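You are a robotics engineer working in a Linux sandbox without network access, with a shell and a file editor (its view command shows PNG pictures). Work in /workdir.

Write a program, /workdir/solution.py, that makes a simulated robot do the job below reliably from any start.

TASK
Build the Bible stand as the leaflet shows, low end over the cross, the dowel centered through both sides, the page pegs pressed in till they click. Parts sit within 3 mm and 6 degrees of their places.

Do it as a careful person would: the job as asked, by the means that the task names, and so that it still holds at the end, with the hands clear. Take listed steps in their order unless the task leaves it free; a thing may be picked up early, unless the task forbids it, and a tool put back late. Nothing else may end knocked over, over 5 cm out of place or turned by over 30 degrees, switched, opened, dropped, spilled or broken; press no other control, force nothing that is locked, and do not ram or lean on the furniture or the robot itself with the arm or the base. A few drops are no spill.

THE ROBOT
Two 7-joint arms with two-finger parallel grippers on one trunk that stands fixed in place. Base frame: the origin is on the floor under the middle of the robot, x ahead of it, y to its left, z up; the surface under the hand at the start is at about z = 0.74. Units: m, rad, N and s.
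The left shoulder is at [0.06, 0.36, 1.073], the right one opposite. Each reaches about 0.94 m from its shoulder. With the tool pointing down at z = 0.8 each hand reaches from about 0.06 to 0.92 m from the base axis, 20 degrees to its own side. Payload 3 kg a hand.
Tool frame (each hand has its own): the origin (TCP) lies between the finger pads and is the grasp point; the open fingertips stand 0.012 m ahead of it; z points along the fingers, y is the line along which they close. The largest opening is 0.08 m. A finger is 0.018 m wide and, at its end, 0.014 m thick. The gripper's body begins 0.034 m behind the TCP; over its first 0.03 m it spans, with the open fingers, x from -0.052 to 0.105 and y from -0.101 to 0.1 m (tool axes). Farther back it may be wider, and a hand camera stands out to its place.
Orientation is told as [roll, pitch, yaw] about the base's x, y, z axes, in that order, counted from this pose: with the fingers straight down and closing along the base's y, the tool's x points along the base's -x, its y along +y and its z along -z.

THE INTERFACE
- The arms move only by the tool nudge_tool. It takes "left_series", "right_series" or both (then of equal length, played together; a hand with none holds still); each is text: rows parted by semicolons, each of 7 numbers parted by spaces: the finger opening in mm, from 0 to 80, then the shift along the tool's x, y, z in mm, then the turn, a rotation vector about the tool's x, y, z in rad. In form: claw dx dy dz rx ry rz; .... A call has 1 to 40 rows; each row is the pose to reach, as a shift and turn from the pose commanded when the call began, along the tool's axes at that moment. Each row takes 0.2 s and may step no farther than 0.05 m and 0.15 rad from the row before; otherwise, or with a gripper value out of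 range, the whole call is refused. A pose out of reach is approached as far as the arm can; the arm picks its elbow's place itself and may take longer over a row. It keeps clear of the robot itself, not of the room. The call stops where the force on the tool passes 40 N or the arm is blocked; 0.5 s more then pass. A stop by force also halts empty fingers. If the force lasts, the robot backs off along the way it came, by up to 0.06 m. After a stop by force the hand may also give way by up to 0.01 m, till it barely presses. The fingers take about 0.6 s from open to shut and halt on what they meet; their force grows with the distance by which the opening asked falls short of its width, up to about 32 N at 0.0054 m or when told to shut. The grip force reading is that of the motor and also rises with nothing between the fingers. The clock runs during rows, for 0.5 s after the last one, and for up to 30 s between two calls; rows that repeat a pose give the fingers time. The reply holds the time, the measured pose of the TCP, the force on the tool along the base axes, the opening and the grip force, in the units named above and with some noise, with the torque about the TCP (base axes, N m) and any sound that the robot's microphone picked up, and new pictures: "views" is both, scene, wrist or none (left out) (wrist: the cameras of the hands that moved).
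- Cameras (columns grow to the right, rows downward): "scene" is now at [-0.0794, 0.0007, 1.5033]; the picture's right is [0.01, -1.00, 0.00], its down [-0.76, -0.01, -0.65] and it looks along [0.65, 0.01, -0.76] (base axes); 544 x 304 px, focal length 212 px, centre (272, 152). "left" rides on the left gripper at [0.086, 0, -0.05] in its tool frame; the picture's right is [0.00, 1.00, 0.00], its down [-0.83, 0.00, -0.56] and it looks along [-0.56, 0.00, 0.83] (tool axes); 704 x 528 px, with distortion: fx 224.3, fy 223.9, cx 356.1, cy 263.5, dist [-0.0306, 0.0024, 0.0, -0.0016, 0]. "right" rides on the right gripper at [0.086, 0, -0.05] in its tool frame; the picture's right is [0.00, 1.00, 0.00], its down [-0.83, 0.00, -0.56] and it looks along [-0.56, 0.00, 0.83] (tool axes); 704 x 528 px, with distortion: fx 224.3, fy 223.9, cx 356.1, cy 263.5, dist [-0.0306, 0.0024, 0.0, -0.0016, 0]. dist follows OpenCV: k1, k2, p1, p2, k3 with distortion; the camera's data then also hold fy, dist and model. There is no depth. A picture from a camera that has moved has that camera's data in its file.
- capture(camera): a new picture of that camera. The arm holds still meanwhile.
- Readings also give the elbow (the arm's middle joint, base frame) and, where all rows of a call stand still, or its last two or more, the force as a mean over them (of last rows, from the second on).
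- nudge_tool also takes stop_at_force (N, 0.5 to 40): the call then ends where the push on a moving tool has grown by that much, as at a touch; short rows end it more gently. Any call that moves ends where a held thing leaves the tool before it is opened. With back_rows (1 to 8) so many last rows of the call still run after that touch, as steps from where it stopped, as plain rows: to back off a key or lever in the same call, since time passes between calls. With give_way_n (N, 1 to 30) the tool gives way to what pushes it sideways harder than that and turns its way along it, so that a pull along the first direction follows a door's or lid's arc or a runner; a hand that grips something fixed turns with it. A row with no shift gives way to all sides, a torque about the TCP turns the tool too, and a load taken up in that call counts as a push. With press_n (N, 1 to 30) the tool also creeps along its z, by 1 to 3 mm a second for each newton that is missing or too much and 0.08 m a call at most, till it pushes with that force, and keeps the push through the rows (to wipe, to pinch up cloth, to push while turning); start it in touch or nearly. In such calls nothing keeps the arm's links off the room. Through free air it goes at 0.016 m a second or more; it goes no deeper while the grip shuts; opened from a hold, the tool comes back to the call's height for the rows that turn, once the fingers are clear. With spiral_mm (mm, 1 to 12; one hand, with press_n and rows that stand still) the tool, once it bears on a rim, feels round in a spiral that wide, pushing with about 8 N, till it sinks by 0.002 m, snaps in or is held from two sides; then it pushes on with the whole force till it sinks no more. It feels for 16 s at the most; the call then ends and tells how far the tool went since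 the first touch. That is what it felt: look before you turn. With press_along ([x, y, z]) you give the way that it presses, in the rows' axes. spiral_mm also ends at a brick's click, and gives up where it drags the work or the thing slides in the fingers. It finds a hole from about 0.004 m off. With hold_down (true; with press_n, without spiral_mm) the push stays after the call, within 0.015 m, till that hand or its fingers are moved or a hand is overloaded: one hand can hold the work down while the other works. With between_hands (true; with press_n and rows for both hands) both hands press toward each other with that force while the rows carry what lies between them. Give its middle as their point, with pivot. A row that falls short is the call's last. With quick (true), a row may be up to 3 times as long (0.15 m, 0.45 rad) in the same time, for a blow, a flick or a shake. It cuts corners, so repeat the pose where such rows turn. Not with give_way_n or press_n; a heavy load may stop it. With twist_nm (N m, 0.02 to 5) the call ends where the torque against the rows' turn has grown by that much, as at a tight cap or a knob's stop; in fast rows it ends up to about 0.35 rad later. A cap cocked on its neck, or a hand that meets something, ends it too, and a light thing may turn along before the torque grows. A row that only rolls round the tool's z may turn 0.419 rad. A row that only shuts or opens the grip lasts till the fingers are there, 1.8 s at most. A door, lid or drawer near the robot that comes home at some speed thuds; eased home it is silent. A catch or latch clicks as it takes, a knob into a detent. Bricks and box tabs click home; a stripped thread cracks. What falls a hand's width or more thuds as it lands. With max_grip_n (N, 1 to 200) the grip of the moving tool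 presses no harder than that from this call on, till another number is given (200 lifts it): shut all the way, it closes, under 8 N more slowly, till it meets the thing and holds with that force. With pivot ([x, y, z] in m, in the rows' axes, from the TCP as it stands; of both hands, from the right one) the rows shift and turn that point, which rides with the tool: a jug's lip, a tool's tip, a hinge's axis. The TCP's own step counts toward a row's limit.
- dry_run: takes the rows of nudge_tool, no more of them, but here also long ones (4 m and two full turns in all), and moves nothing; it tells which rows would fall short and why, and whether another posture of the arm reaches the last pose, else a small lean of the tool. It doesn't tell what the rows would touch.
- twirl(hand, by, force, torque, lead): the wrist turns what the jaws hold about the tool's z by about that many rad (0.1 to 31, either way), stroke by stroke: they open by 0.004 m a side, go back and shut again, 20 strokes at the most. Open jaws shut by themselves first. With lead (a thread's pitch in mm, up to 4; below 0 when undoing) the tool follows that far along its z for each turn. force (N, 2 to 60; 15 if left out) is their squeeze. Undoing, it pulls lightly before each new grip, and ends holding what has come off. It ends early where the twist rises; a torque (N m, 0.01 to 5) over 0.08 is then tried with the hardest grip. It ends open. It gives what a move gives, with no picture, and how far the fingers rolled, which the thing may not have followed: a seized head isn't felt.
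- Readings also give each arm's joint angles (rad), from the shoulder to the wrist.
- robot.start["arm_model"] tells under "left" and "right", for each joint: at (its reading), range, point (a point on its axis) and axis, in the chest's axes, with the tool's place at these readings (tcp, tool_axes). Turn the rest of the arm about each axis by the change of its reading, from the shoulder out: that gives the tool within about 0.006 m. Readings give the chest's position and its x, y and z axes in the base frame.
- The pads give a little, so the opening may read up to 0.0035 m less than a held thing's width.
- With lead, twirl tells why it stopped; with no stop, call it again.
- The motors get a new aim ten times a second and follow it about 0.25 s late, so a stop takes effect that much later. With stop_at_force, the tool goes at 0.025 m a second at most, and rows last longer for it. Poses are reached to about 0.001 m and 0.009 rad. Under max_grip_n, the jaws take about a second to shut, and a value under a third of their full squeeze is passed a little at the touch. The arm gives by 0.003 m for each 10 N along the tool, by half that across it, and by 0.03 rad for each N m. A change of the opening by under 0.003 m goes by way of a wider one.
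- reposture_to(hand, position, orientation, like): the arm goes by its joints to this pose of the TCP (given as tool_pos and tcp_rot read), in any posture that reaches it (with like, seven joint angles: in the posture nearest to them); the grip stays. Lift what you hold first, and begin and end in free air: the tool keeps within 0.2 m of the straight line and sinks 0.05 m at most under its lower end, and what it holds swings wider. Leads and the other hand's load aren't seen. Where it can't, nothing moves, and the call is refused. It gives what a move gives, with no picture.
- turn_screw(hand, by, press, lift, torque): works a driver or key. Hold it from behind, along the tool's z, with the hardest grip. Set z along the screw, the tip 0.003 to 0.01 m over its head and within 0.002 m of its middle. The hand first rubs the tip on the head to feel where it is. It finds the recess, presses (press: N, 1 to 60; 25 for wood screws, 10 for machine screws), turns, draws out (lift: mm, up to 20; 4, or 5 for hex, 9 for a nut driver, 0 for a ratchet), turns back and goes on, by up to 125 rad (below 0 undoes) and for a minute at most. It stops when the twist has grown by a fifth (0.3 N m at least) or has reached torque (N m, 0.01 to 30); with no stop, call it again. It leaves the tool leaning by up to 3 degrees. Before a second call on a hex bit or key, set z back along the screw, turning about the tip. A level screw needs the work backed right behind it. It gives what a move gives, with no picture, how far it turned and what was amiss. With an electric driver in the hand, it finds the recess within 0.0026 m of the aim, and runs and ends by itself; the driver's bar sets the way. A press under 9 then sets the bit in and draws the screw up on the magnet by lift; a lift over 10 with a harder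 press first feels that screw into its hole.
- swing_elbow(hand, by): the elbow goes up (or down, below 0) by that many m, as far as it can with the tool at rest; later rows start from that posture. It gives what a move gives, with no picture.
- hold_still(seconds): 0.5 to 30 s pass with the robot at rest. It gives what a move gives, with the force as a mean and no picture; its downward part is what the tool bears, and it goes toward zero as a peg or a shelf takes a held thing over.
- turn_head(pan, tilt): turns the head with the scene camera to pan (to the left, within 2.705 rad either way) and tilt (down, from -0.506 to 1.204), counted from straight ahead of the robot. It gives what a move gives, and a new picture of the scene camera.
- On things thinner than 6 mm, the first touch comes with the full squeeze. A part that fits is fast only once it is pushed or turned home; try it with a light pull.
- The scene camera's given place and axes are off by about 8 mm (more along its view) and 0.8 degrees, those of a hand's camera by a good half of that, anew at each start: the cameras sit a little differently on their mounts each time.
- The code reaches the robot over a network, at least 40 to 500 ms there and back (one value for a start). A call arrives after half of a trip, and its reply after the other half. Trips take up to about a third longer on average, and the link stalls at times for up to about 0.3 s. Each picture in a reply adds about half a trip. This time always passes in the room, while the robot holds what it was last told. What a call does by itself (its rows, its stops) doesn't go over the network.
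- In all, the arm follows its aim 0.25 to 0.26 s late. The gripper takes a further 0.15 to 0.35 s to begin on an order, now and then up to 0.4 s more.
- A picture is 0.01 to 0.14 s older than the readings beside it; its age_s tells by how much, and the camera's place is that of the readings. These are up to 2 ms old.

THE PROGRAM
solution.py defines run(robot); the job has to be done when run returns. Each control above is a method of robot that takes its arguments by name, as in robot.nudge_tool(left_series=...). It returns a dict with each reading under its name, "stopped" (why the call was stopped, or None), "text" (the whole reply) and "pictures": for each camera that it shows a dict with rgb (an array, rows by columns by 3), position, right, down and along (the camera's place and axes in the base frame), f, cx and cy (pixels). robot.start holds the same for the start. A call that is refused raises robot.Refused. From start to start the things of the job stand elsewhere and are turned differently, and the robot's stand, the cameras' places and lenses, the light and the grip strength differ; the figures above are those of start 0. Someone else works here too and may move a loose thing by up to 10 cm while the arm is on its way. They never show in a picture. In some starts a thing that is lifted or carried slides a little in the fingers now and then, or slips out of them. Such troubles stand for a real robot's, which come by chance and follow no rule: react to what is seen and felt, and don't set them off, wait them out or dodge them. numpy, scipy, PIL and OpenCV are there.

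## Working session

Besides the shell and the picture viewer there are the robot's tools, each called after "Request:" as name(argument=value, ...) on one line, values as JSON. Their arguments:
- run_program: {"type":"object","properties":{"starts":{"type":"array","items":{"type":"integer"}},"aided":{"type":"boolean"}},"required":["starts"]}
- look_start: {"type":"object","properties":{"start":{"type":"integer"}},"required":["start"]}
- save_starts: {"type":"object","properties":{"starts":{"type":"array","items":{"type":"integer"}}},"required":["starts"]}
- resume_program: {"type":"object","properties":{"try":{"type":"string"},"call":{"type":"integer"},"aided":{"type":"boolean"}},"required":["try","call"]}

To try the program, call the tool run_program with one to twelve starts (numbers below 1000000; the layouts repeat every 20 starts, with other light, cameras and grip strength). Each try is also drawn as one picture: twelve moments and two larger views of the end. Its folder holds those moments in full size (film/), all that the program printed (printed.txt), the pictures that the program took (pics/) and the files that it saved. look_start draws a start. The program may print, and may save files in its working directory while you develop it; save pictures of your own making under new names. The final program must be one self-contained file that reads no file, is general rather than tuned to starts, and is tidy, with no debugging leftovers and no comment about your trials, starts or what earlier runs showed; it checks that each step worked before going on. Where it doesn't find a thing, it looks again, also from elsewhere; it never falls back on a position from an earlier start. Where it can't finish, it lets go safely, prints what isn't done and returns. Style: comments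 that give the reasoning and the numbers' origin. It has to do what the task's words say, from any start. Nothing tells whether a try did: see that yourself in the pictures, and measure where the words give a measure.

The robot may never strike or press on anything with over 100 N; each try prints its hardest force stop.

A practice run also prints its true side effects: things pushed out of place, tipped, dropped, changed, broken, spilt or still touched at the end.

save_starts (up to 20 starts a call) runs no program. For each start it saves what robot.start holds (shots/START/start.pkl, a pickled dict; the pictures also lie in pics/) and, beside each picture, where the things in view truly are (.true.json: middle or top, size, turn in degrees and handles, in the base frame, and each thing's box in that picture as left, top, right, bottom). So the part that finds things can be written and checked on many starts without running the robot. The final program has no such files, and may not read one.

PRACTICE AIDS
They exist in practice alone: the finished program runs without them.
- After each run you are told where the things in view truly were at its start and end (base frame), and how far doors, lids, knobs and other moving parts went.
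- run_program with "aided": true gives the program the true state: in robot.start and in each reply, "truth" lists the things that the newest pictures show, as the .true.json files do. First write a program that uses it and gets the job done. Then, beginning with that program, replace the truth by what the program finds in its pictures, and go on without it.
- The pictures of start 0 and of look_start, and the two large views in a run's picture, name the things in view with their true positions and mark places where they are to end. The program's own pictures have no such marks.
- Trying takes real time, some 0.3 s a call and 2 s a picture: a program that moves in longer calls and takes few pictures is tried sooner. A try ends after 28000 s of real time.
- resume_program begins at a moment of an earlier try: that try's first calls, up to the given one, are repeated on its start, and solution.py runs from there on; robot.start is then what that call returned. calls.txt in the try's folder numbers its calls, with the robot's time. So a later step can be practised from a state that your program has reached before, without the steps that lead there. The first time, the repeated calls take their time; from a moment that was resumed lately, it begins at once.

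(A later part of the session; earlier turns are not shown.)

View /workdir/dev/a.png

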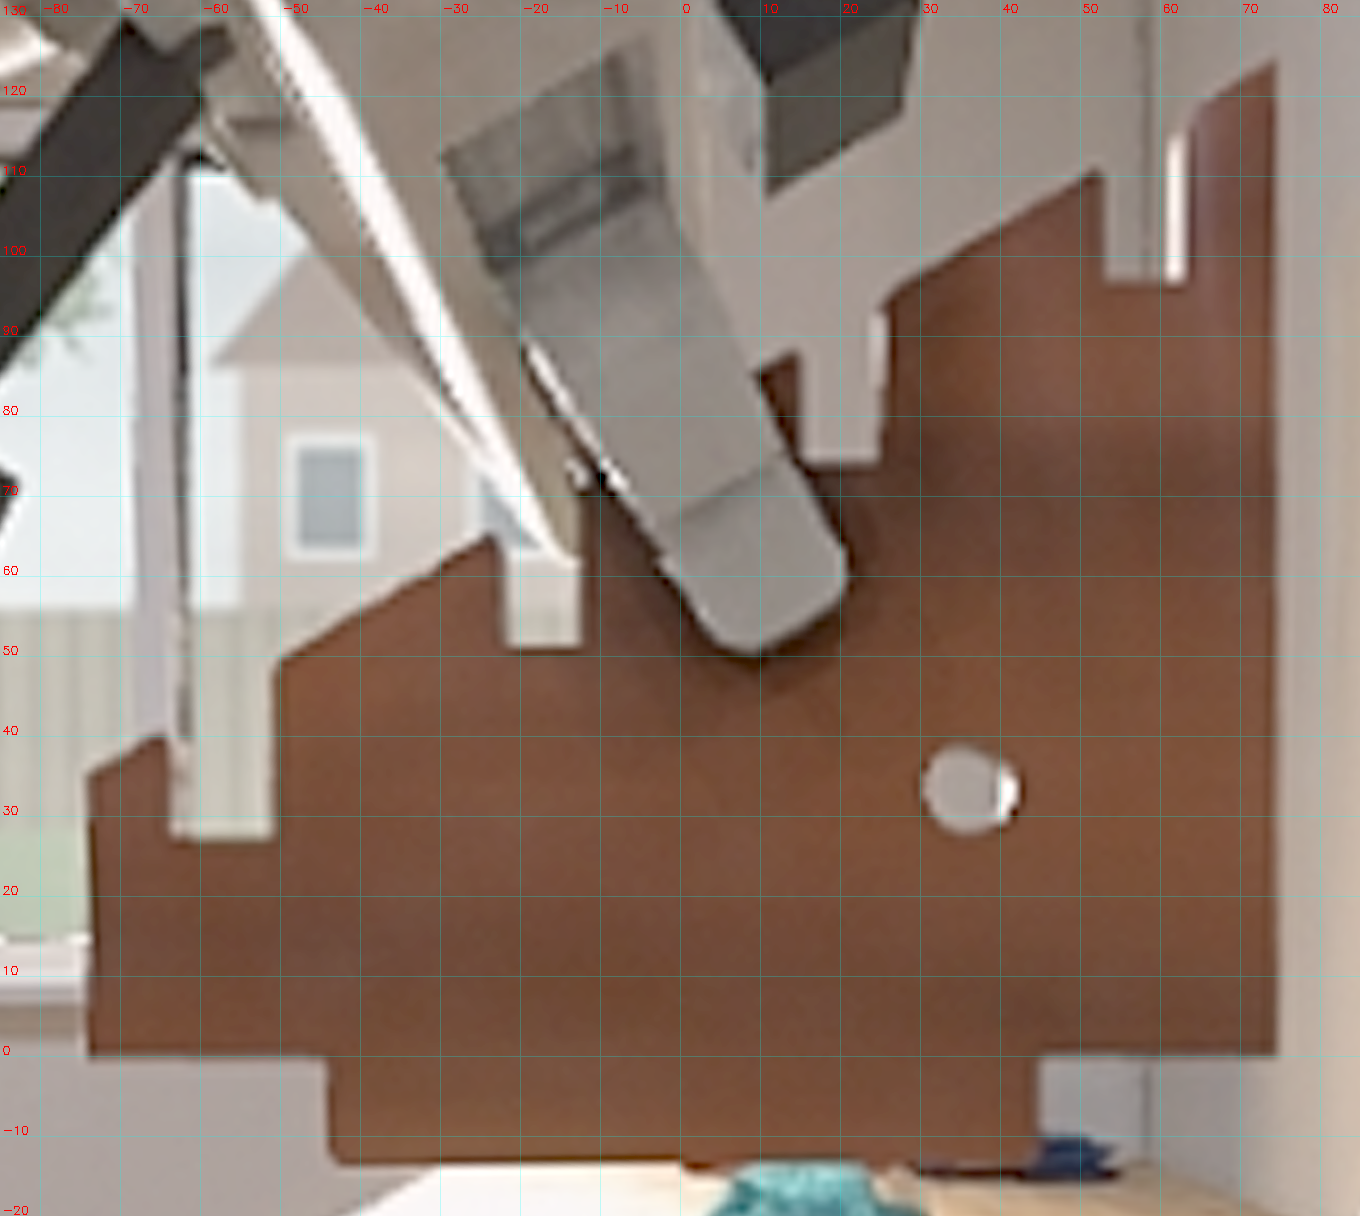

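```bash
cd /workdir && ls -la . src dev runs && cat src/a_geom.py src/b_parts.py
```

```text
.:
total 84
drwxr-xr-x  9 agent agent  4096 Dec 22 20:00 .
drwxr-xr-x 22 root  root   4096 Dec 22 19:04 ..
drwxr-xr-x  2 agent agent  4096 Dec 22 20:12 __pycache__
drwxr-xr-x  2 agent agent  4096 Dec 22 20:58 dev
drwxr-xr-x  2 agent agent  4096 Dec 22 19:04 pics
drwxr-xr-x 10 agent agent  4096 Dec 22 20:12 runs
drwxr-xr-x 22 agent agent  4096 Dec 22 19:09 shots
-rw-r--r--  1 agent agent 46487 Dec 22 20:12 solution.py
drwxr-xr-x  2 agent agent  4096 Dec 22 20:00 src
drwxr-xr-x  3 agent agent  4096 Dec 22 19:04 start0

dev:
total 12380
drwxr-xr-x 2 agent agent    4096 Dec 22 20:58 .
drwxr-xr-x 9 agent agent    4096 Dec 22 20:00 ..
-rw-r--r-- 1 agent agent 1329547 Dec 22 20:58 a.png
-rw-r--r-- 1 agent agent 1268719 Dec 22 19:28 b.png
-rwxr-xr-x 1 agent agent     119 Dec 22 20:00 build.sh
-rw-r--r-- 1 agent agent 2603788 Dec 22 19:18 c.png
-rw-r--r-- 1 agent agent     224 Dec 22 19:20 c0.npy
-rw-r--r-- 1 agent agent     293 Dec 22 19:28 c0.pkl
-rw-r--r-- 1 agent agent    5465 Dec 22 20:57 dv.py
-rw-r--r-- 1 agent agent     944 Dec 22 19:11 e1.py
-rw-r--r-- 1 agent agent    2607 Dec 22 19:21 e2.py
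-rw-r--r-- 1 agent agent    1300 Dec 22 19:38 e3.py
-rw-r--r-- 1 agent agent     946 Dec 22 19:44 e4.py
-rw-r--r-- 1 agent agent    4339 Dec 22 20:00 hook.py
-rw-r--r-- 1 agent agent    2754 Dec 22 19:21 lib0.py
-rw-r--r-- 1 agent agent 3615683 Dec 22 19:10 m_left.png
-rw-r--r-- 1 agent agent 3730727 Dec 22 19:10 m_right.png
-rw-r--r-- 1 agent agent     690 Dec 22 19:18 show.py
-rw-r--r-- 1 agent agent     340 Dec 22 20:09 sv.py
-rw-r--r-- 1 agent agent    1075 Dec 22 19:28 t1.py
-rw-r--r-- 1 agent agent    1298 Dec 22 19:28 t2.py
-rw-r--r-- 1 agent agent     818 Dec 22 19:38 t3.py
-rw-r--r-- 1 agent agent    2593 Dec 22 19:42 t4.py
-rw-r--r-- 1 agent agent    1100 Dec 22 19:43 t5.py
-rw-r--r-- 1 agent agent    1146 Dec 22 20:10 t6.py
-rw-r--r-- 1 agent agent    1771 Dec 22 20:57 t7.py
-rw-r--r-- 1 agent agent     432 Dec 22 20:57 t8.py
-rw-r--r-- 1 agent agent     174 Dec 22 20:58 t9.py
-rw-r--r-- 1 agent agent     660 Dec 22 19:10 tab.py
-rw-r--r-- 1 agent agent    4698 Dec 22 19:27 vis0.py
-rw-r--r-- 1 agent agent    1866 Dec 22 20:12 x1.py
-rw-r--r-- 1 agent agent     230 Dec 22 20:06 x2.py

runs:
total 40
drwxr-xr-x 10 agent agent 4096 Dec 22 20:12 .
drwxr-xr-x  9 agent agent 4096 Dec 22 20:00 ..
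drwxr-xr-x  3 agent agent 4096 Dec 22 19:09 002_start1
drwxr-xr-x  4 agent agent 4096 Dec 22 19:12 003_start0
drwxr-xr-x  4 agent agent 4096 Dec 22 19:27 004_start0
drwxr-xr-x  4 agent agent 4096 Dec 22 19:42 005_start0
drwxr-xr-x  4 agent agent 4096 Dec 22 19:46 006_start0
drwxr-xr-x  4 agent agent 4096 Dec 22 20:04 007_start0
drwxr-xr-x  4 agent agent 4096 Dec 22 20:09 008_start0
drwxr-xr-x  4 agent agent 4096 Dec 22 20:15 009_start0

src:
total 56
drwxr-xr-x 2 agent agent  4096 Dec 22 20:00 .
drwxr-xr-x 9 agent agent  4096 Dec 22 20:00 ..
-rw-r--r-- 1 agent agent  6619 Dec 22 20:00 a_geom.py
-rw-r--r-- 1 agent agent  5387 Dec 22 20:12 b_parts.py
-rw-r--r-- 1 agent agent 10444 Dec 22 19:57 c_vision.py
-rw-r--r-- 1 agent agent  5918 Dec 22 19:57 d_arms.py
-rw-r--r-- 1 agent agent 11914 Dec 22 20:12 f_task.py
import cv2
import numpy as np
from scipy.optimize import least_squares
from scipy.spatial.transform import Rotation

MM = 1e-3
DEG = np.pi / 180
TABLE = 0.74
X, Y, Z = np.eye(3)


class Trouble(Exception):
    """A step did not work out."""


# --------------------------------------------------------------------------
# Poses are 4 x 4 matrices.
# --------------------------------------------------------------------------

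def pose(position=(0, 0, 0), axes=None):
    T = np.eye(4)
    T[:3, 3] = position
    if axes is not None:
        T[:3, :3] = axes
    return T


def shift(x=0.0, y=0.0, z=0.0):
    return pose((x, y, z))


def turn(axis, angle):
    return pose(axes=cv2.Rodrigues(np.asarray(axis, float) * angle)[0])


def twist(six):
    """The pose given by a shift and a rotation vector."""
    return pose(six[:3], cv2.Rodrigues(np.asarray(six[3:], float))[0])


def untwist(T):
    return np.r_[T[:3, 3], Rotation.from_matrix(T[:3, :3]).as_rotvec()]


def inv(T):
    return pose(-T[:3, :3].T @ T[:3, 3], T[:3, :3].T)


def apply(T, points):
    return np.asarray(points, float) @ T[:3, :3].T + T[:3, 3]


def unit(v):
    return v / (np.linalg.norm(v, axis=-1, keepdims=True) + 1e-12)


def heading(v):
    return np.arctan2(v[1], v[0])


def wrap(angle):
    return (angle + np.pi) % (2 * np.pi) - np.pi


def apart(A, B):
    """Distance and angle between two poses."""
    d = untwist(inv(A) @ B)
    return np.linalg.norm(d[:3]), np.linalg.norm(d[3:])


def swing(a, b):
    """The smallest turn that takes direction a to b."""
    return turn(unit(np.cross(a, b)), np.arctan2(np.linalg.norm(np.cross(a, b)), a @ b))


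# --------------------------------------------------------------------------
# Shapes: edges to look for, and convex blocks that hide things and may be hit.
# A block is six planes (outward normal, offset).
# --------------------------------------------------------------------------

def block(x0, x1, y0, y1, z0, z1, rise=0.0):
    """A box in mm; its top is z1 at x0 and climbs by `rise` per unit of x."""
    k = np.hypot(1, rise)
    planes = np.array([[-1, 0, 0, x0], [1, 0, 0, -x1], [0, -1, 0, y0], [0, 1, 0, -y1], [0, 0, -1, z0],
                       [-rise / k, 0, 1 / k, (rise * x0 - z1) / k]], float)
    return planes * [1, 1, 1, MM]


def placed(blocks, T):
    return np.asarray(blocks) @ inv(T)


def clearance(points, blocks):
    """Lower bound of the distance of the points from the blocks."""
    if not len(blocks):
        return 1.0
    return (blocks[..., :3] @ points.T + blocks[..., 3:]).max(1).min()


def hidden(eye, points, blocks, slack=0.4 * MM):
    """Which points the blocks hide from the eye (ray clipping; grazing by `slack` is free)."""
    if not len(blocks):
        return np.zeros(len(points), bool)
    start = (blocks[..., :3] @ eye + blocks[..., 3] + slack)[..., None]
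    rate = blocks[..., :3] @ (points - eye).T
    cut = -start / np.where(np.abs(rate) < 1e-12, 1e-12, rate)
    enter = np.where(rate < 0, cut, 0).max(1)
    leave = np.where(rate >= 0, cut, 1).min(1)
    return (enter < leave).any(0)


class Shape:
    """Edge samples of a part in its own frame. Sizes are given in mm."""

    def __init__(self, name, blocks):
        self.name, self.blocks = name, np.array(blocks)
        self.samples = np.zeros((0, 4, 3))      # point, tangent, the normals of its two faces
        self.labels = []
        self.rings = np.zeros((0, 3))           # turned parts: height, radius, slope of the outline

    def line(self, a, b, n1, n2, label, step=3.0):
        a, b = np.array(a, float), np.array(b, float)
        length = np.linalg.norm(b - a)
        if length < 4:
            return
        # 1.5 mm from the corners, where edges run together in the picture.
        share = np.linspace(1.5, length - 1.5, max(3, round(length / step))) / length
        rows = [[(a + (b - a) * s) * MM, (b - a) / length, n1, n2] for s in share]
        self.samples = np.concatenate([self.samples, rows])
        self.labels += [label] * len(rows)

    def loop(self, corners, normal, label, step=3.0):
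        """A mark or an opening on one face."""
        for i, a in enumerate(corners):
            self.line(a, corners[(i + 1) % len(corners)], normal, normal, f"{label}{i}", step)

    def circle(self, centre, radius, normal, label, rim=False, count=20):
        """The mouth of a hole, or with `rim` the end of a cylinder."""
        u = unit(np.cross(normal, [0.3, 0.5, 0.8]))
        v = np.cross(normal, u)
        for a in np.arange(count) * 2 * np.pi / count:
            out = u * np.cos(a) + v * np.sin(a)
            row = [(centre + radius * out) * MM, np.cross(normal, out), normal, out if rim else normal]
            self.samples = np.concatenate([self.samples, [row]])
            self.labels.append(label)

    def board(self, outline, thickness, step=3.0):
        """A board cut to an anticlockwise (x, z) outline, with y across it."""
        P = np.array([[x, 0, z] for x, z in outline], float)
        normals = [np.cross(Y, unit(b - a)) for a, b in zip(P, np.roll(P, -1, 0))]
        h = Y * thickness / 2
        for i, (a, b) in enumerate(zip(P, np.roll(P, -1, 0))):
            for side in (-1, 1):
                self.line(a + side * h, b + side * h, normals[i], side * Y, f"e{i}", step)
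            self.line(a - h, a + h, normals[i], normals[i - 1], f"c{i}", 1.5)

    def edges(self, eye):
        """Points and tangents of the edges that face an eye (in the part's frame), and their labels."""
        point, tangent, n1, n2 = self.samples.transpose(1, 0, 2)
        look = unit(eye - point)
        keep = np.maximum((look * n1).sum(1), (look * n2).sum(1)) > 0.12
        point, tangent, labels = point[keep], tangent[keep], np.array(self.labels)[keep]
        if not len(self.rings):
            keep = ~hidden(eye, point, self.blocks)
            return point[keep], tangent[keep], labels[keep]
        # The outline of a turned part is where the line of sight touches each ring.
        z, r, slope = self.rings.T
        cos = (r + slope * (eye[2] - z)) / max(np.hypot(eye[0], eye[1]), 1e-6)
        seen = np.abs(cos) < 0.95
        for side in (-1, 1):
            a = heading(eye) + side * np.arccos(cos[seen])
            out = np.c_[np.cos(a), np.sin(a), 0 * a]
            point = np.r_[point, out * r[seen, None] + Z * z[seen, None]]
            tangent = np.r_[tangent, unit(out * slope[seen, None] + Z)]
            labels = np.r_[labels, ["outline"] * seen.sum()]
        keep = ~hidden(eye, point, self.blocks, slack=1.5 * MM)
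        return point[keep], tangent[keep], labels[keep]


# --------------------------------------------------------------------------
# The kit, in mm, measured in close pictures.
# --------------------------------------------------------------------------

SLOT_Y = 65.0           # the sides stand this far from the middle of the plinth
TAB = 13.5              # the tab under a side
NOTCHES = (-58.0, -18.0, 20.0, 58.0)    # along a side: the ledge's, then the three rails'
NOTCH_DEPTH = 18.5      # under the sloped edge
LAP = 14.0              # depth of the notches in a rail and in the ledge
HOLE = np.array([36.0, 0.0, 33.5])      # the dowel's hole in a side
PEG_Y = 40.0            # the holes in the ledge
PIN = 10.0


def slope_top(x):
    """Height of a side's sloped edge over its shoulders."""
    return 81.0 + 0.6 * x


def make_plinth():
    """Origin in the middle of the top, x away from the cross."""
    s = Shape("plinth", [block(-80, 80, -100, 100, -22, 0)])
    s.board([(-80, -22), (80, -22), (80, 0), (-80, 0)], 200, step=4)
    for y in (-SLOT_Y, SLOT_Y):
        s.loop([(-45.6, y - 5.1, 0), (45.6, y - 5.1, 0), (45.6, y + 5.1, 0), (-45.6, y + 5.1, 0)], Z, f"slot{y:+.0f}_")
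    half = [(-71, 2.6), (-47.5, 2.6), (-47.5, 12), (-42.3, 12), (-42.3, 2.6), (-33, 2.6)]
    s.loop([(x, y, 0) for x, y in half] + [(x, -y, 0) for x, y in half[::-1]], Z, "cross", step=1.5)
    return s


def make_side():
    """Origin between the shoulders, x toward the high end."""
    outline = [(-75, 0), (-45, 0), (-45, -TAB), (45, -TAB), (45, 0), (75, 0), (75, slope_top(75))]
    blocks, right = [block(-45, 45, -4.5, 4.5, -TAB, 1)], 75
    for x in NOTCHES[::-1]:
        half = 6.6 if x == NOTCHES[0] else 5.1
        a, b, floor = x + half, x - half, slope_top(x) - NOTCH_DEPTH
        outline += [(a, slope_top(a)), (a, floor), (b, floor), (b, slope_top(b))]
        blocks += [block(a, right, -4.5, 4.5, 0, slope_top(a), 0.6), block(b - 1, a + 1, -4.5, 4.5, 0, floor)]
        right = b
    s = Shape("side", blocks + [block(-75, right, -4.5, 4.5, 0, slope_top(-75), 0.6)])
    s.board(outline + [(-75, slope_top(-75))], 9)
    for side in (-1, 1):
        s.circle(HOLE + side * 4.5 * Y, 5.6, side * Y, "hole")
    return s


def make_bar(name, height, thickness):
    """A rail or the ledge. Origin in the middle of the top, x along it."""
    h, low, lap = thickness / 2, -height, LAP - height
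    s = Shape(name, [block(-100, 100, -h, h, lap, 0)] +
              [block(a, b, -h, h, low, lap + 1) for a, b in ((-100, -70.2), (-59.8, 59.8), (70.2, 100))])
    s.board([(-100, low), (-70.2, low), (-70.2, lap), (-59.8, lap), (-59.8, low), (59.8, low), (59.8, lap),
             (70.2, lap), (70.2, low), (100, low), (100, 0), (-100, 0)], thickness, step=4)
    s.height, s.thickness = height, thickness
    return s


def make_ledge():
    s = make_bar("ledge", 54, 12)
    for x in (-PEG_Y, PEG_Y):
        s.circle(X * x, 3.3, Z, f"hole{x:+.0f}")
    return s


def make_dowel():
    """Origin in the middle, z along it."""
    s = Shape("dowel", [block(-5, 5, -5, 5, -90, 90)])
    s.rings = np.array([(z * MM, 5 * MM, 0) for z in np.linspace(-85, 85, 58)])
    for end in (-1, 1):
        s.circle(Z * 90 * end, 3.5, Z * end, f"end{end}", rim=True, count=16)
    return s


def make_peg():
    """Origin at the shoulder over the pin, z toward the knob."""
    s = Shape("peg", [block(-5.7, 5.7, -5.7, 5.7, 0, 25), block(-2.2, 2.2, -2.2, 2.2, -PIN, 1)])
    s.rings = np.array([(z * MM, 5.75 * MM, 0) for z in np.linspace(1.5, 15, 10)] +
                       [(z * MM, 2.25 * MM, 0) for z in np.linspace(-8, -1.5, 6)] +
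                       [(z * MM, 5.75 * MM, 0) for z in (21.5, 22.5)])
    s.circle(Z * 0.0, 5.75, -Z, "shoulder", rim=True, count=16)
    s.circle(Z * -PIN, 1.6, -Z, "tip", rim=True, count=10)
    s.circle(Z * 24.3, 5.0, Z, "top", rim=True, count=16)
    return s


PLINTH, SIDE, RAIL, LEDGE = make_plinth(), make_side(), make_bar("rail", 30, 9), make_ledge()
DOWEL, PEG = make_dowel(), make_peg()


# --------------------------------------------------------------------------
# The hand, in its tool frame: the given sizes, filled in from pictures of it.
# --------------------------------------------------------------------------

DOWN = pose(axes=np.diag([-1.0, 1.0, -1.0]))    # the tool at roll = pitch = yaw = 0
LENS = pose((0.086, 0, -0.05), [[0, -0.8268, -0.5625], [1, 0, 0], [0, -0.5625, 0.8268]])
LENS_ELEVATION = np.arctan2(0.8268, 0.5625)     # how far below the horizon the camera then looks
CAMERA_BOXES = [3, 4]
GROOVE = 4 * MM         # a shallow groove crosses the pads this far ahead of the TCP


def hand_boxes(opening):
    """Boxes in mm: body, flange, rear box, camera, its stalk, wrist, then each finger in four steps."""
    boxes = [(-22, 22, -103, 103, -108, -34), (-31, 31, -35, 35, -110, -60), (-53, -25, -18, 18, -82, -42),
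             (74, 112, -16, 16, -84, -47), (30, 85, -6, 6, -98, -72), (-46, 46, -92, 92, -150, -108),
             (-48, 48, -48, 48, -260, -150)]
    h = opening / 2
    for x, inner, outer, z0, z1 in ((9, 0, 14.5, -7, 11.5), (10, 5, 20, -14, -7), (10.5, 9, 25, -21, -14),
                                    (11, 12, 26.5, -34, -21)):
        boxes += [(-x, x, h + inner, h + outer, z0, z1), (-x, x, -h - outer, -h - inner, z0, z1)]
    return boxes


def hand_blocks(opening):
    return np.array([block(*b) for b in hand_boxes(opening)])
```

```bash
cd /workdir && cat src/c_vision.py src/d_arms.py
```

```text
# --------------------------------------------------------------------------
# Seeing: the known shapes are fitted to the edges in the pictures.
# --------------------------------------------------------------------------

class View:
    """A picture, the pose of its camera, and what of the hands is in its way."""

    def __init__(self, picture, nominal, mount, blockers):
        self.nominal, self.eye, self.blockers = nominal, nominal @ mount, blockers
        self.focal = np.array([picture["f"], picture.get("fy", picture["f"])])
        self.centre = np.array([picture["cx"], picture["cy"]]) - 0.5     # given from the corner of a pixel
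        self.dist = np.array(picture.get("dist", np.zeros(5)), float)
        self.rgb = np.ascontiguousarray(picture["rgb"], np.uint8)
        self.image = cv2.GaussianBlur(self.rgb.astype(np.float32), (0, 0), 0.6)

    def pixels(self, points):
        """Pixels of points in the camera's frame, by OpenCV's lens model."""
        depth = np.maximum(points[..., 2], 1e-3)
        x, y = np.clip(points[..., 0] / depth, -2.2, 2.2), np.clip(points[..., 1] / depth, -2.2, 2.2)
        k1, k2, p1, p2, k3 = self.dist
        r2 = x * x + y * y
        g = 1 + r2 * (k1 + r2 * (k2 + r2 * k3))
        return np.stack([x * g + 2 * p1 * x * y + p2 * (r2 + 2 * x * x),
                         y * g + p1 * (r2 + 2 * y * y) + 2 * p2 * x * y], -1) * self.focal + self.centre

    def project(self, points):
        return self.pixels(apply(inv(self.eye), points))

    def rays(self, uv):
        """Directions in the camera's frame."""
        flat = (np.asarray(uv, float).reshape(-1, 1, 2) - self.centre) / self.focal
        flat = cv2.undistortPointsIter(flat, np.eye(3), self.dist, None, None, (cv2.TERM_CRITERIA_COUNT, 10, 0))[:, 0]
        return unit(np.c_[flat, np.ones(len(flat))])

    def free(self):
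        """The pixels that no hand covers, worked out in squares of 8 pixels."""
        rows, columns = self.rgb.shape[:2]
        uv = np.stack(np.meshgrid(np.arange(4, columns, 8), np.arange(4, rows, 8)), -1)
        covered = hidden(self.eye[:3, 3], apply(self.eye, self.rays(uv)), self.blockers, slack=-2 * MM)
        covered = cv2.dilate(covered.reshape(uv.shape[:2]).astype(np.uint8), np.ones((3, 3)))
        return cv2.resize(covered, (columns, rows), interpolation=cv2.INTER_NEAREST) == 0

    def inside(self, uv, margin=5):
        rows, columns = self.image.shape[:2]
        return ((uv > margin) & (uv < [columns - margin, rows - margin])).all(-1)

    def edge_strength(self, uv, normal, reach):
        """Colour change per pixel along each normal, in half pixels from -reach to reach, and the brightness."""
        steps = np.arange(-2 * reach - 1, 2 * reach + 2) * 0.5
        along = normal[:, ::-1] * [1, -1]
        colour = 0
        for t in (-1.2, 0, 1.2):
            at = ((uv + t * along)[:, None] + steps[:, None] * normal[:, None]).astype(np.float32)
            colour += cv2.remap(self.image, at, None, cv2.INTER_CUBIC, borderMode=cv2.BORDER_REPLICATE) / 3
        return np.linalg.norm(colour[:, 2:] - colour[:, :-2], axis=2), colour[:, 1:-1].mean(2)


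class Sight:
    """One shape in one view. `place(x)` is its pose, and `eye(x)` the camera's, for the unknowns x."""

    def __init__(self, view, shape, place, blockers=(), eye=None):
        self.view, self.shape, self.place = view, shape, place
        self.eye = eye or (lambda x: view.eye)
        self.blockers = np.concatenate([view.blockers, np.reshape(blockers, (-1, 6, 4))])

    def measure(self, x, reach):
        """For the visible edge samples: how they move with x, and the edges found within `reach` pixels."""
        T, eye = self.place(x), self.eye(x)
        point, tangent, label = self.shape.edges(apply(inv(T), eye[:3, 3]))
        to_camera = inv(eye) @ T
        uv = self.view.pixels(apply(to_camera, point))
        along = self.view.pixels(apply(to_camera, point + MM * tangent)) - uv
        keep = self.view.inside(uv) & (np.linalg.norm(along, axis=1) > 0.2)
        keep[keep] = ~hidden(eye[:3, 3], apply(T, point[keep]), self.blockers, slack=-0.7 * MM)
        self.uv, self.label, point = uv[keep], label[keep], point[keep]
        self.point = point
        self.normal = unit(along[keep])[:, ::-1] * [1, -1]
        if not keep.any():
            return np.zeros((0, len(x))), np.zeros((0, 4 * reach + 1)), np.zeros((0, 4 * reach + 1))
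        moved = [self.view.pixels(apply(inv(self.eye(x + d)) @ self.place(x + d), point)) for d in 1e-5 * np.eye(len(x))]
        rates = ((np.array(moved) - self.uv) * self.normal).sum(2).T / 1e-5
        return (rates, *self.view.edge_strength(self.uv, self.normal, reach))


def find_peaks(strength, brightness):
    """Place (pixels from the middle) and quality (0 to 1) of each peak of the edge strength."""
    left, mid, right = strength[:, :-2], strength[:, 1:-1], strength[:, 2:]
    fine = 0.5 * (left - right) / np.minimum(left - 2 * mid + right, -1e-6)
    place = (np.arange(mid.shape[1]) - mid.shape[1] // 2 + np.clip(fine, -0.5, 0.5)) * 0.5
    # Grain and wood figure give about 1.5 levels a pixel, more where it is bright.
    floor = 2.5 + 0.03 * brightness[:, 1:-1]
    return place, np.where((mid > left) & (mid >= right), mid ** 2 / (mid ** 2 + floor ** 2), 0)


class Fit:
    """Finds the unknowns x that lay the sights' edges on the pictures' edges.

    `spread` is the standard deviation of x known beforehand. A random search over
    that range picks the right edges, then least squares gives a fraction of a pixel.
    `support` is the share of the visible edge length that was found.
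    """

    def __init__(self, sights, spread, search=True):
        self.sights, self.spread = sights, np.array(spread, float)
        self.x = np.zeros(len(self.spread))
        self.support, self.count, self.error = 0.0, 0, self.spread
        if not self.measure(2):
            return
        if search:
            self.search()
        for width in (1.5, 0.8, 0.6):
            if self.measure(4):
                self.refine(width)

    def measure(self, reach):
        self.rates, strength, brightness = map(np.concatenate, zip(*(s.measure(self.x, reach) for s in self.sights)))
        self.count = len(self.rates)
        if self.count >= 8:
            self.place, self.quality = find_peaks(strength, brightness)
        return self.count >= 8

    def search(self):
        reach = int(np.clip(2.5 * np.percentile(np.linalg.norm(self.rates * self.spread, axis=1), 85) + 2, 4, 40))
        self.measure(reach)
        some = slice(None, None, max(1, self.count // 350))
        rates, quality = self.rates[some], np.pad(self.quality[some], ((0, 0), (6, 6)))
        row, middle = np.arange(len(rates)), quality.shape[1] // 2
        random = np.random.default_rng(0)
        # Later rounds try near the best guesses, in steps shaped by what moves the edges.
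        step = np.linalg.cholesky(np.linalg.inv(rates.T @ rates / len(rates) + np.diag(4 / self.spread ** 2)))
        guesses = random.normal(size=(4000, len(self.x))) * self.spread
        for width in (max(reach / 8, 1.5), max(reach / 14, 1.1), 1.0, 0.7):
            blur = np.exp(-0.5 * (np.arange(-15, 16) * 0.5 / width) ** 2)
            table = np.minimum(cv2.filter2D(quality, -1, blur[None], borderType=cv2.BORDER_CONSTANT), 1)
            index = np.clip(np.rint(2 * guesses @ rates.T).astype(int) + middle, 0, 2 * middle)
            score = table[row, index].mean(1) - 0.004 * ((guesses / self.spread) ** 2).sum(1)
            best = guesses[np.argsort(-score)[:60]]
            near = np.repeat(best, 40, 0)
            guesses = np.r_[best, near + 0.8 * width * random.normal(size=near.shape) @ step.T]
        self.x = self.x + best[0]

    def refine(self, width):
        row, step = np.arange(self.count), np.zeros(len(self.x))
        for _ in range(6):
            miss = self.place - (self.rates @ step)[:, None]
            weight = self.quality * np.exp(-0.5 * (miss / width) ** 2)
            pick = weight.argmax(1)
            self.miss, self.weight = miss[row, pick], weight[row, pick]
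            # Neighbouring samples err together, so each counts as if good to 1 pixel only.
            normal = (self.rates.T * self.weight) @ self.rates + np.diag(1 / self.spread ** 2)
            pull = self.rates.T @ (self.weight * self.miss) - (self.x + step) / self.spread ** 2
            step = step + np.linalg.solve(normal, pull)
        self.x = self.x + step
        self.covariance = np.linalg.inv(normal)
        self.error = np.sqrt(np.diag(self.covariance))
        self.support = self.weight.mean()


def calibrate(views):
    """How a hand's camera sits on its mount, from points matched between its pictures.

    The two rays to one point must meet. The views are turned far against each other,
    which tells all six numbers of the mount to about 0.2 mm and 0.5 mrad.
    """
    sift = cv2.SIFT_create(contrastThreshold=0.015, enable_precise_upscale=True)
    features = []
    for view in views:
        points, marks = sift.detectAndCompute(cv2.cvtColor(view.rgb, cv2.COLOR_RGB2GRAY), view.free().astype(np.uint8))
        features.append((view.rays(cv2.KeyPoint_convert(points)), marks) if len(points) > 1 else None)
    pairs = [(i, j, features[i][0][a.queryIdx], features[j][0][a.trainIdx])
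             for i in range(len(views)) for j in range(i) if features[i] and features[j]
             for a, b in cv2.BFMatcher().knnMatch(features[i][1], features[j][1], k=2) if a.distance < 0.75 * b.distance]
    if len(pairs) < 50:
        raise Trouble("the pictures have too little in common to check the camera")
    first, second, ray1, ray2 = map(np.array, zip(*pairs))
    nominal = np.array([view.nominal for view in views])

    def misses(x, keep):
        eyes = nominal @ twist(x)
        a, b = eyes[first[keep]], eyes[second[keep]]
        u, v = np.einsum("nij,nj->ni", a[:, :3, :3], ray1[keep]), np.einsum("nij,nj->ni", b[:, :3, :3], ray2[keep])
        across_u, across_v = np.cross(a[:, :3, 3] - b[:, :3, 3], u), np.cross(a[:, :3, 3] - b[:, :3, 3], v)
        return views[0].focal[0] * (u * across_v).sum(1) / np.sqrt((across_u ** 2 + across_v ** 2).sum(1))

    x = np.zeros(6)
    for pixels in (10, 3, 1.2):
        keep = np.abs(misses(x, slice(None))) < pixels
        x = least_squares(misses, x, loss="cauchy", f_scale=pixels / 3, x_scale=0.01, args=(keep,)).x
    return twist(x)


# --------------------------------------------------------------------------
# Moving an arm.
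# --------------------------------------------------------------------------

def hand_pose(position, yaw=0.0, pitch=0.0, roll=0.0):
    return pose(position, Rotation.from_euler("xyz", [roll, pitch, yaw]).as_matrix()) @ DOWN


def hand_angles(tool):
    """Yaw, pitch and roll."""
    return Rotation.from_matrix((tool @ DOWN)[:3, :3]).as_euler("xyz")[::-1]


def eye_pose(position, yaw, elevation):
    """The tool's pose that puts its camera at this position, looking so far below the horizon."""
    axes = hand_pose((0, 0, 0), yaw, elevation - LENS_ELEVATION)
    return shift(*(position - apply(axes, LENS[:3, 3]))) @ axes


def raised(T, height):
    return shift(z=max(0.0, height - T[2, 3])) @ T


class Arm:
    """Moves are worked out from the measured pose, so errors do not add up."""

    def __init__(self, robot, name):
        self.robot, self.name = robot, name
        self.sign = 1 if name == "left" else -1
        self.opening = 80.0
        self.mount, self.offsets = np.eye(4), []
        self.part, self.grip = None, None       # what it holds, and the pose of that in the tool's frame
        self.read(robot.start)

    def read(self, reply):
        self.tool = hand_pose(reply[self.name + "_tool_pos"], *reply[self.name + "_tcp_rot"][::-1])
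        self.width = reply[self.name + "_gripper_width"] / MM
        self.force = np.array(reply.get(self.name + "_mean force") or reply[self.name + "_wrist_force"])
        self.text = reply.get("text") or ""
        if self.part:
            self.part.pose = self.tool @ self.grip

    def play(self, poses, **options):
        """Runs one row for each pose; returns why it stopped early, or None."""
        for first in range(0, len(poses), 40):
            rows = [untwist(inv(self.tool) @ T) / [MM, MM, MM, 1, 1, 1] for T in poses[first:first + 40]]
            series = "; ".join(f"{self.opening:.1f} " + " ".join(f"{v:.4f}" for v in row) for row in rows)
            reply = self.robot.nudge_tool(**{self.name + "_series": series}, views="none", **options)
            self.read(reply)
            if self.part and self.width < 2:
                part, self.part = self.part, None
                raise Trouble(f"the {part.shape.name} slipped out of the fingers")
            if reply["stopped"]:
                return reply["stopped"]
        return None

    def path(self, goals, pace):
        """Straight lines through the goals. The yaw is swept as a number, so the wrist never winds up."""
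        poses, start = [], self.tool
        for goal in goals:
            a, b = np.r_[start[:3, 3], hand_angles(start)], np.r_[goal[:3, 3], hand_angles(goal)]
            count = int(max(np.linalg.norm(b[:3] - a[:3]) / pace, np.abs(b[3:] - a[3:]).sum() / 0.13)) + 1
            poses += [hand_pose(row[:3], *row[3:]) for row in np.linspace(a, b, count + 1)[1:]]
            start = goal
        return poses

    def move(self, *goals, pace=35 * MM):
        """Through free air; the last pose is repeated till the arm, which lags by 0.25 s, is at rest."""
        poses = self.path(goals, pace)
        stopped = self.play(poses + poses[-1:] * 2)
        if stopped or apart(self.tool, goals[-1])[0] > 8 * MM:
            raise Trouble(f"the {self.name} arm did not get where it should: {stopped or 'out of reach'}")

    def travel(self, goal, height):
        """Up to a height that clears the table's things, across, and down."""
        self.move(raised(self.tool, height), raised(goal, height), goal)

    def settle(self, goal, tip=(0, 0, 0), way=Z, tolerance=0.35 * MM):
        """Brings a point that rides with the tool onto the line through its goal along `way`.

        The arm answers in steps of about 1 mm and 9 mrad, so this corrects by a share of
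        the measured error till that is small, and leaves the turn alone once it is within a step.
        """
        for attempt in range(14):
            miss = apply(goal, tip) - apply(self.tool, tip)
            angles = untwist(inv(self.tool) @ goal)[3:]
            angles[np.abs(angles) < (0.005 if attempt < 8 else 0.009)] = 0
            along = miss @ way
            if not angles.any() and abs(along) < 1.2 * MM and np.linalg.norm(miss - along * way) < tolerance * (1 + attempt / 10):
                return
            share = 1.0 if np.linalg.norm(miss) > 2 * MM else 0.6
            aim = shift(*share * miss) @ self.tool @ shift(*tip) @ twist(np.r_[0, 0, 0, 0.8 * angles]) @ inv(shift(*tip))
            self.play(self.path([aim], 10 * MM) + [aim])

    def slide(self, vector, pace, force):
        """A straight move that ends at a touch; returns whether it did.

        A stop takes 0.25 s, and the arm pushes 3 N harder for each mm it goes on,
        so where a touch is likely the pace (m a row) should be about 1 mm.
        """
        count = int(np.linalg.norm(vector) / pace) + 1
        poses = [shift(*vector * min(1, k / count)) @ self.tool for k in range(1, count + 3)]
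        return self.play(poses, stop_at_force=force) is not None

    def fingers(self, opening):
        self.opening = opening
        self.play([self.tool] * 4)

    def blocks(self):
        return placed(hand_blocks(self.width), self.tool)

    def capture(self, other):
        """A picture's camera data are steadier than the readings, but lie beside them by a fixed offset."""
        picture = self.robot.capture(camera=self.name)["pictures"][self.name]
        axes = Rotation.from_matrix(np.c_[picture["right"], picture["down"], picture["along"]]).as_matrix()
        self.offsets.append(picture["position"] - apply(self.tool, LENS[:3, 3]))
        nominal = pose(picture["position"] - np.mean(self.offsets, 0), axes)
        own = np.delete(self.blocks(), CAMERA_BOXES, 0)
        return View(picture, nominal, self.mount, np.concatenate([own, other.blocks()]))
```

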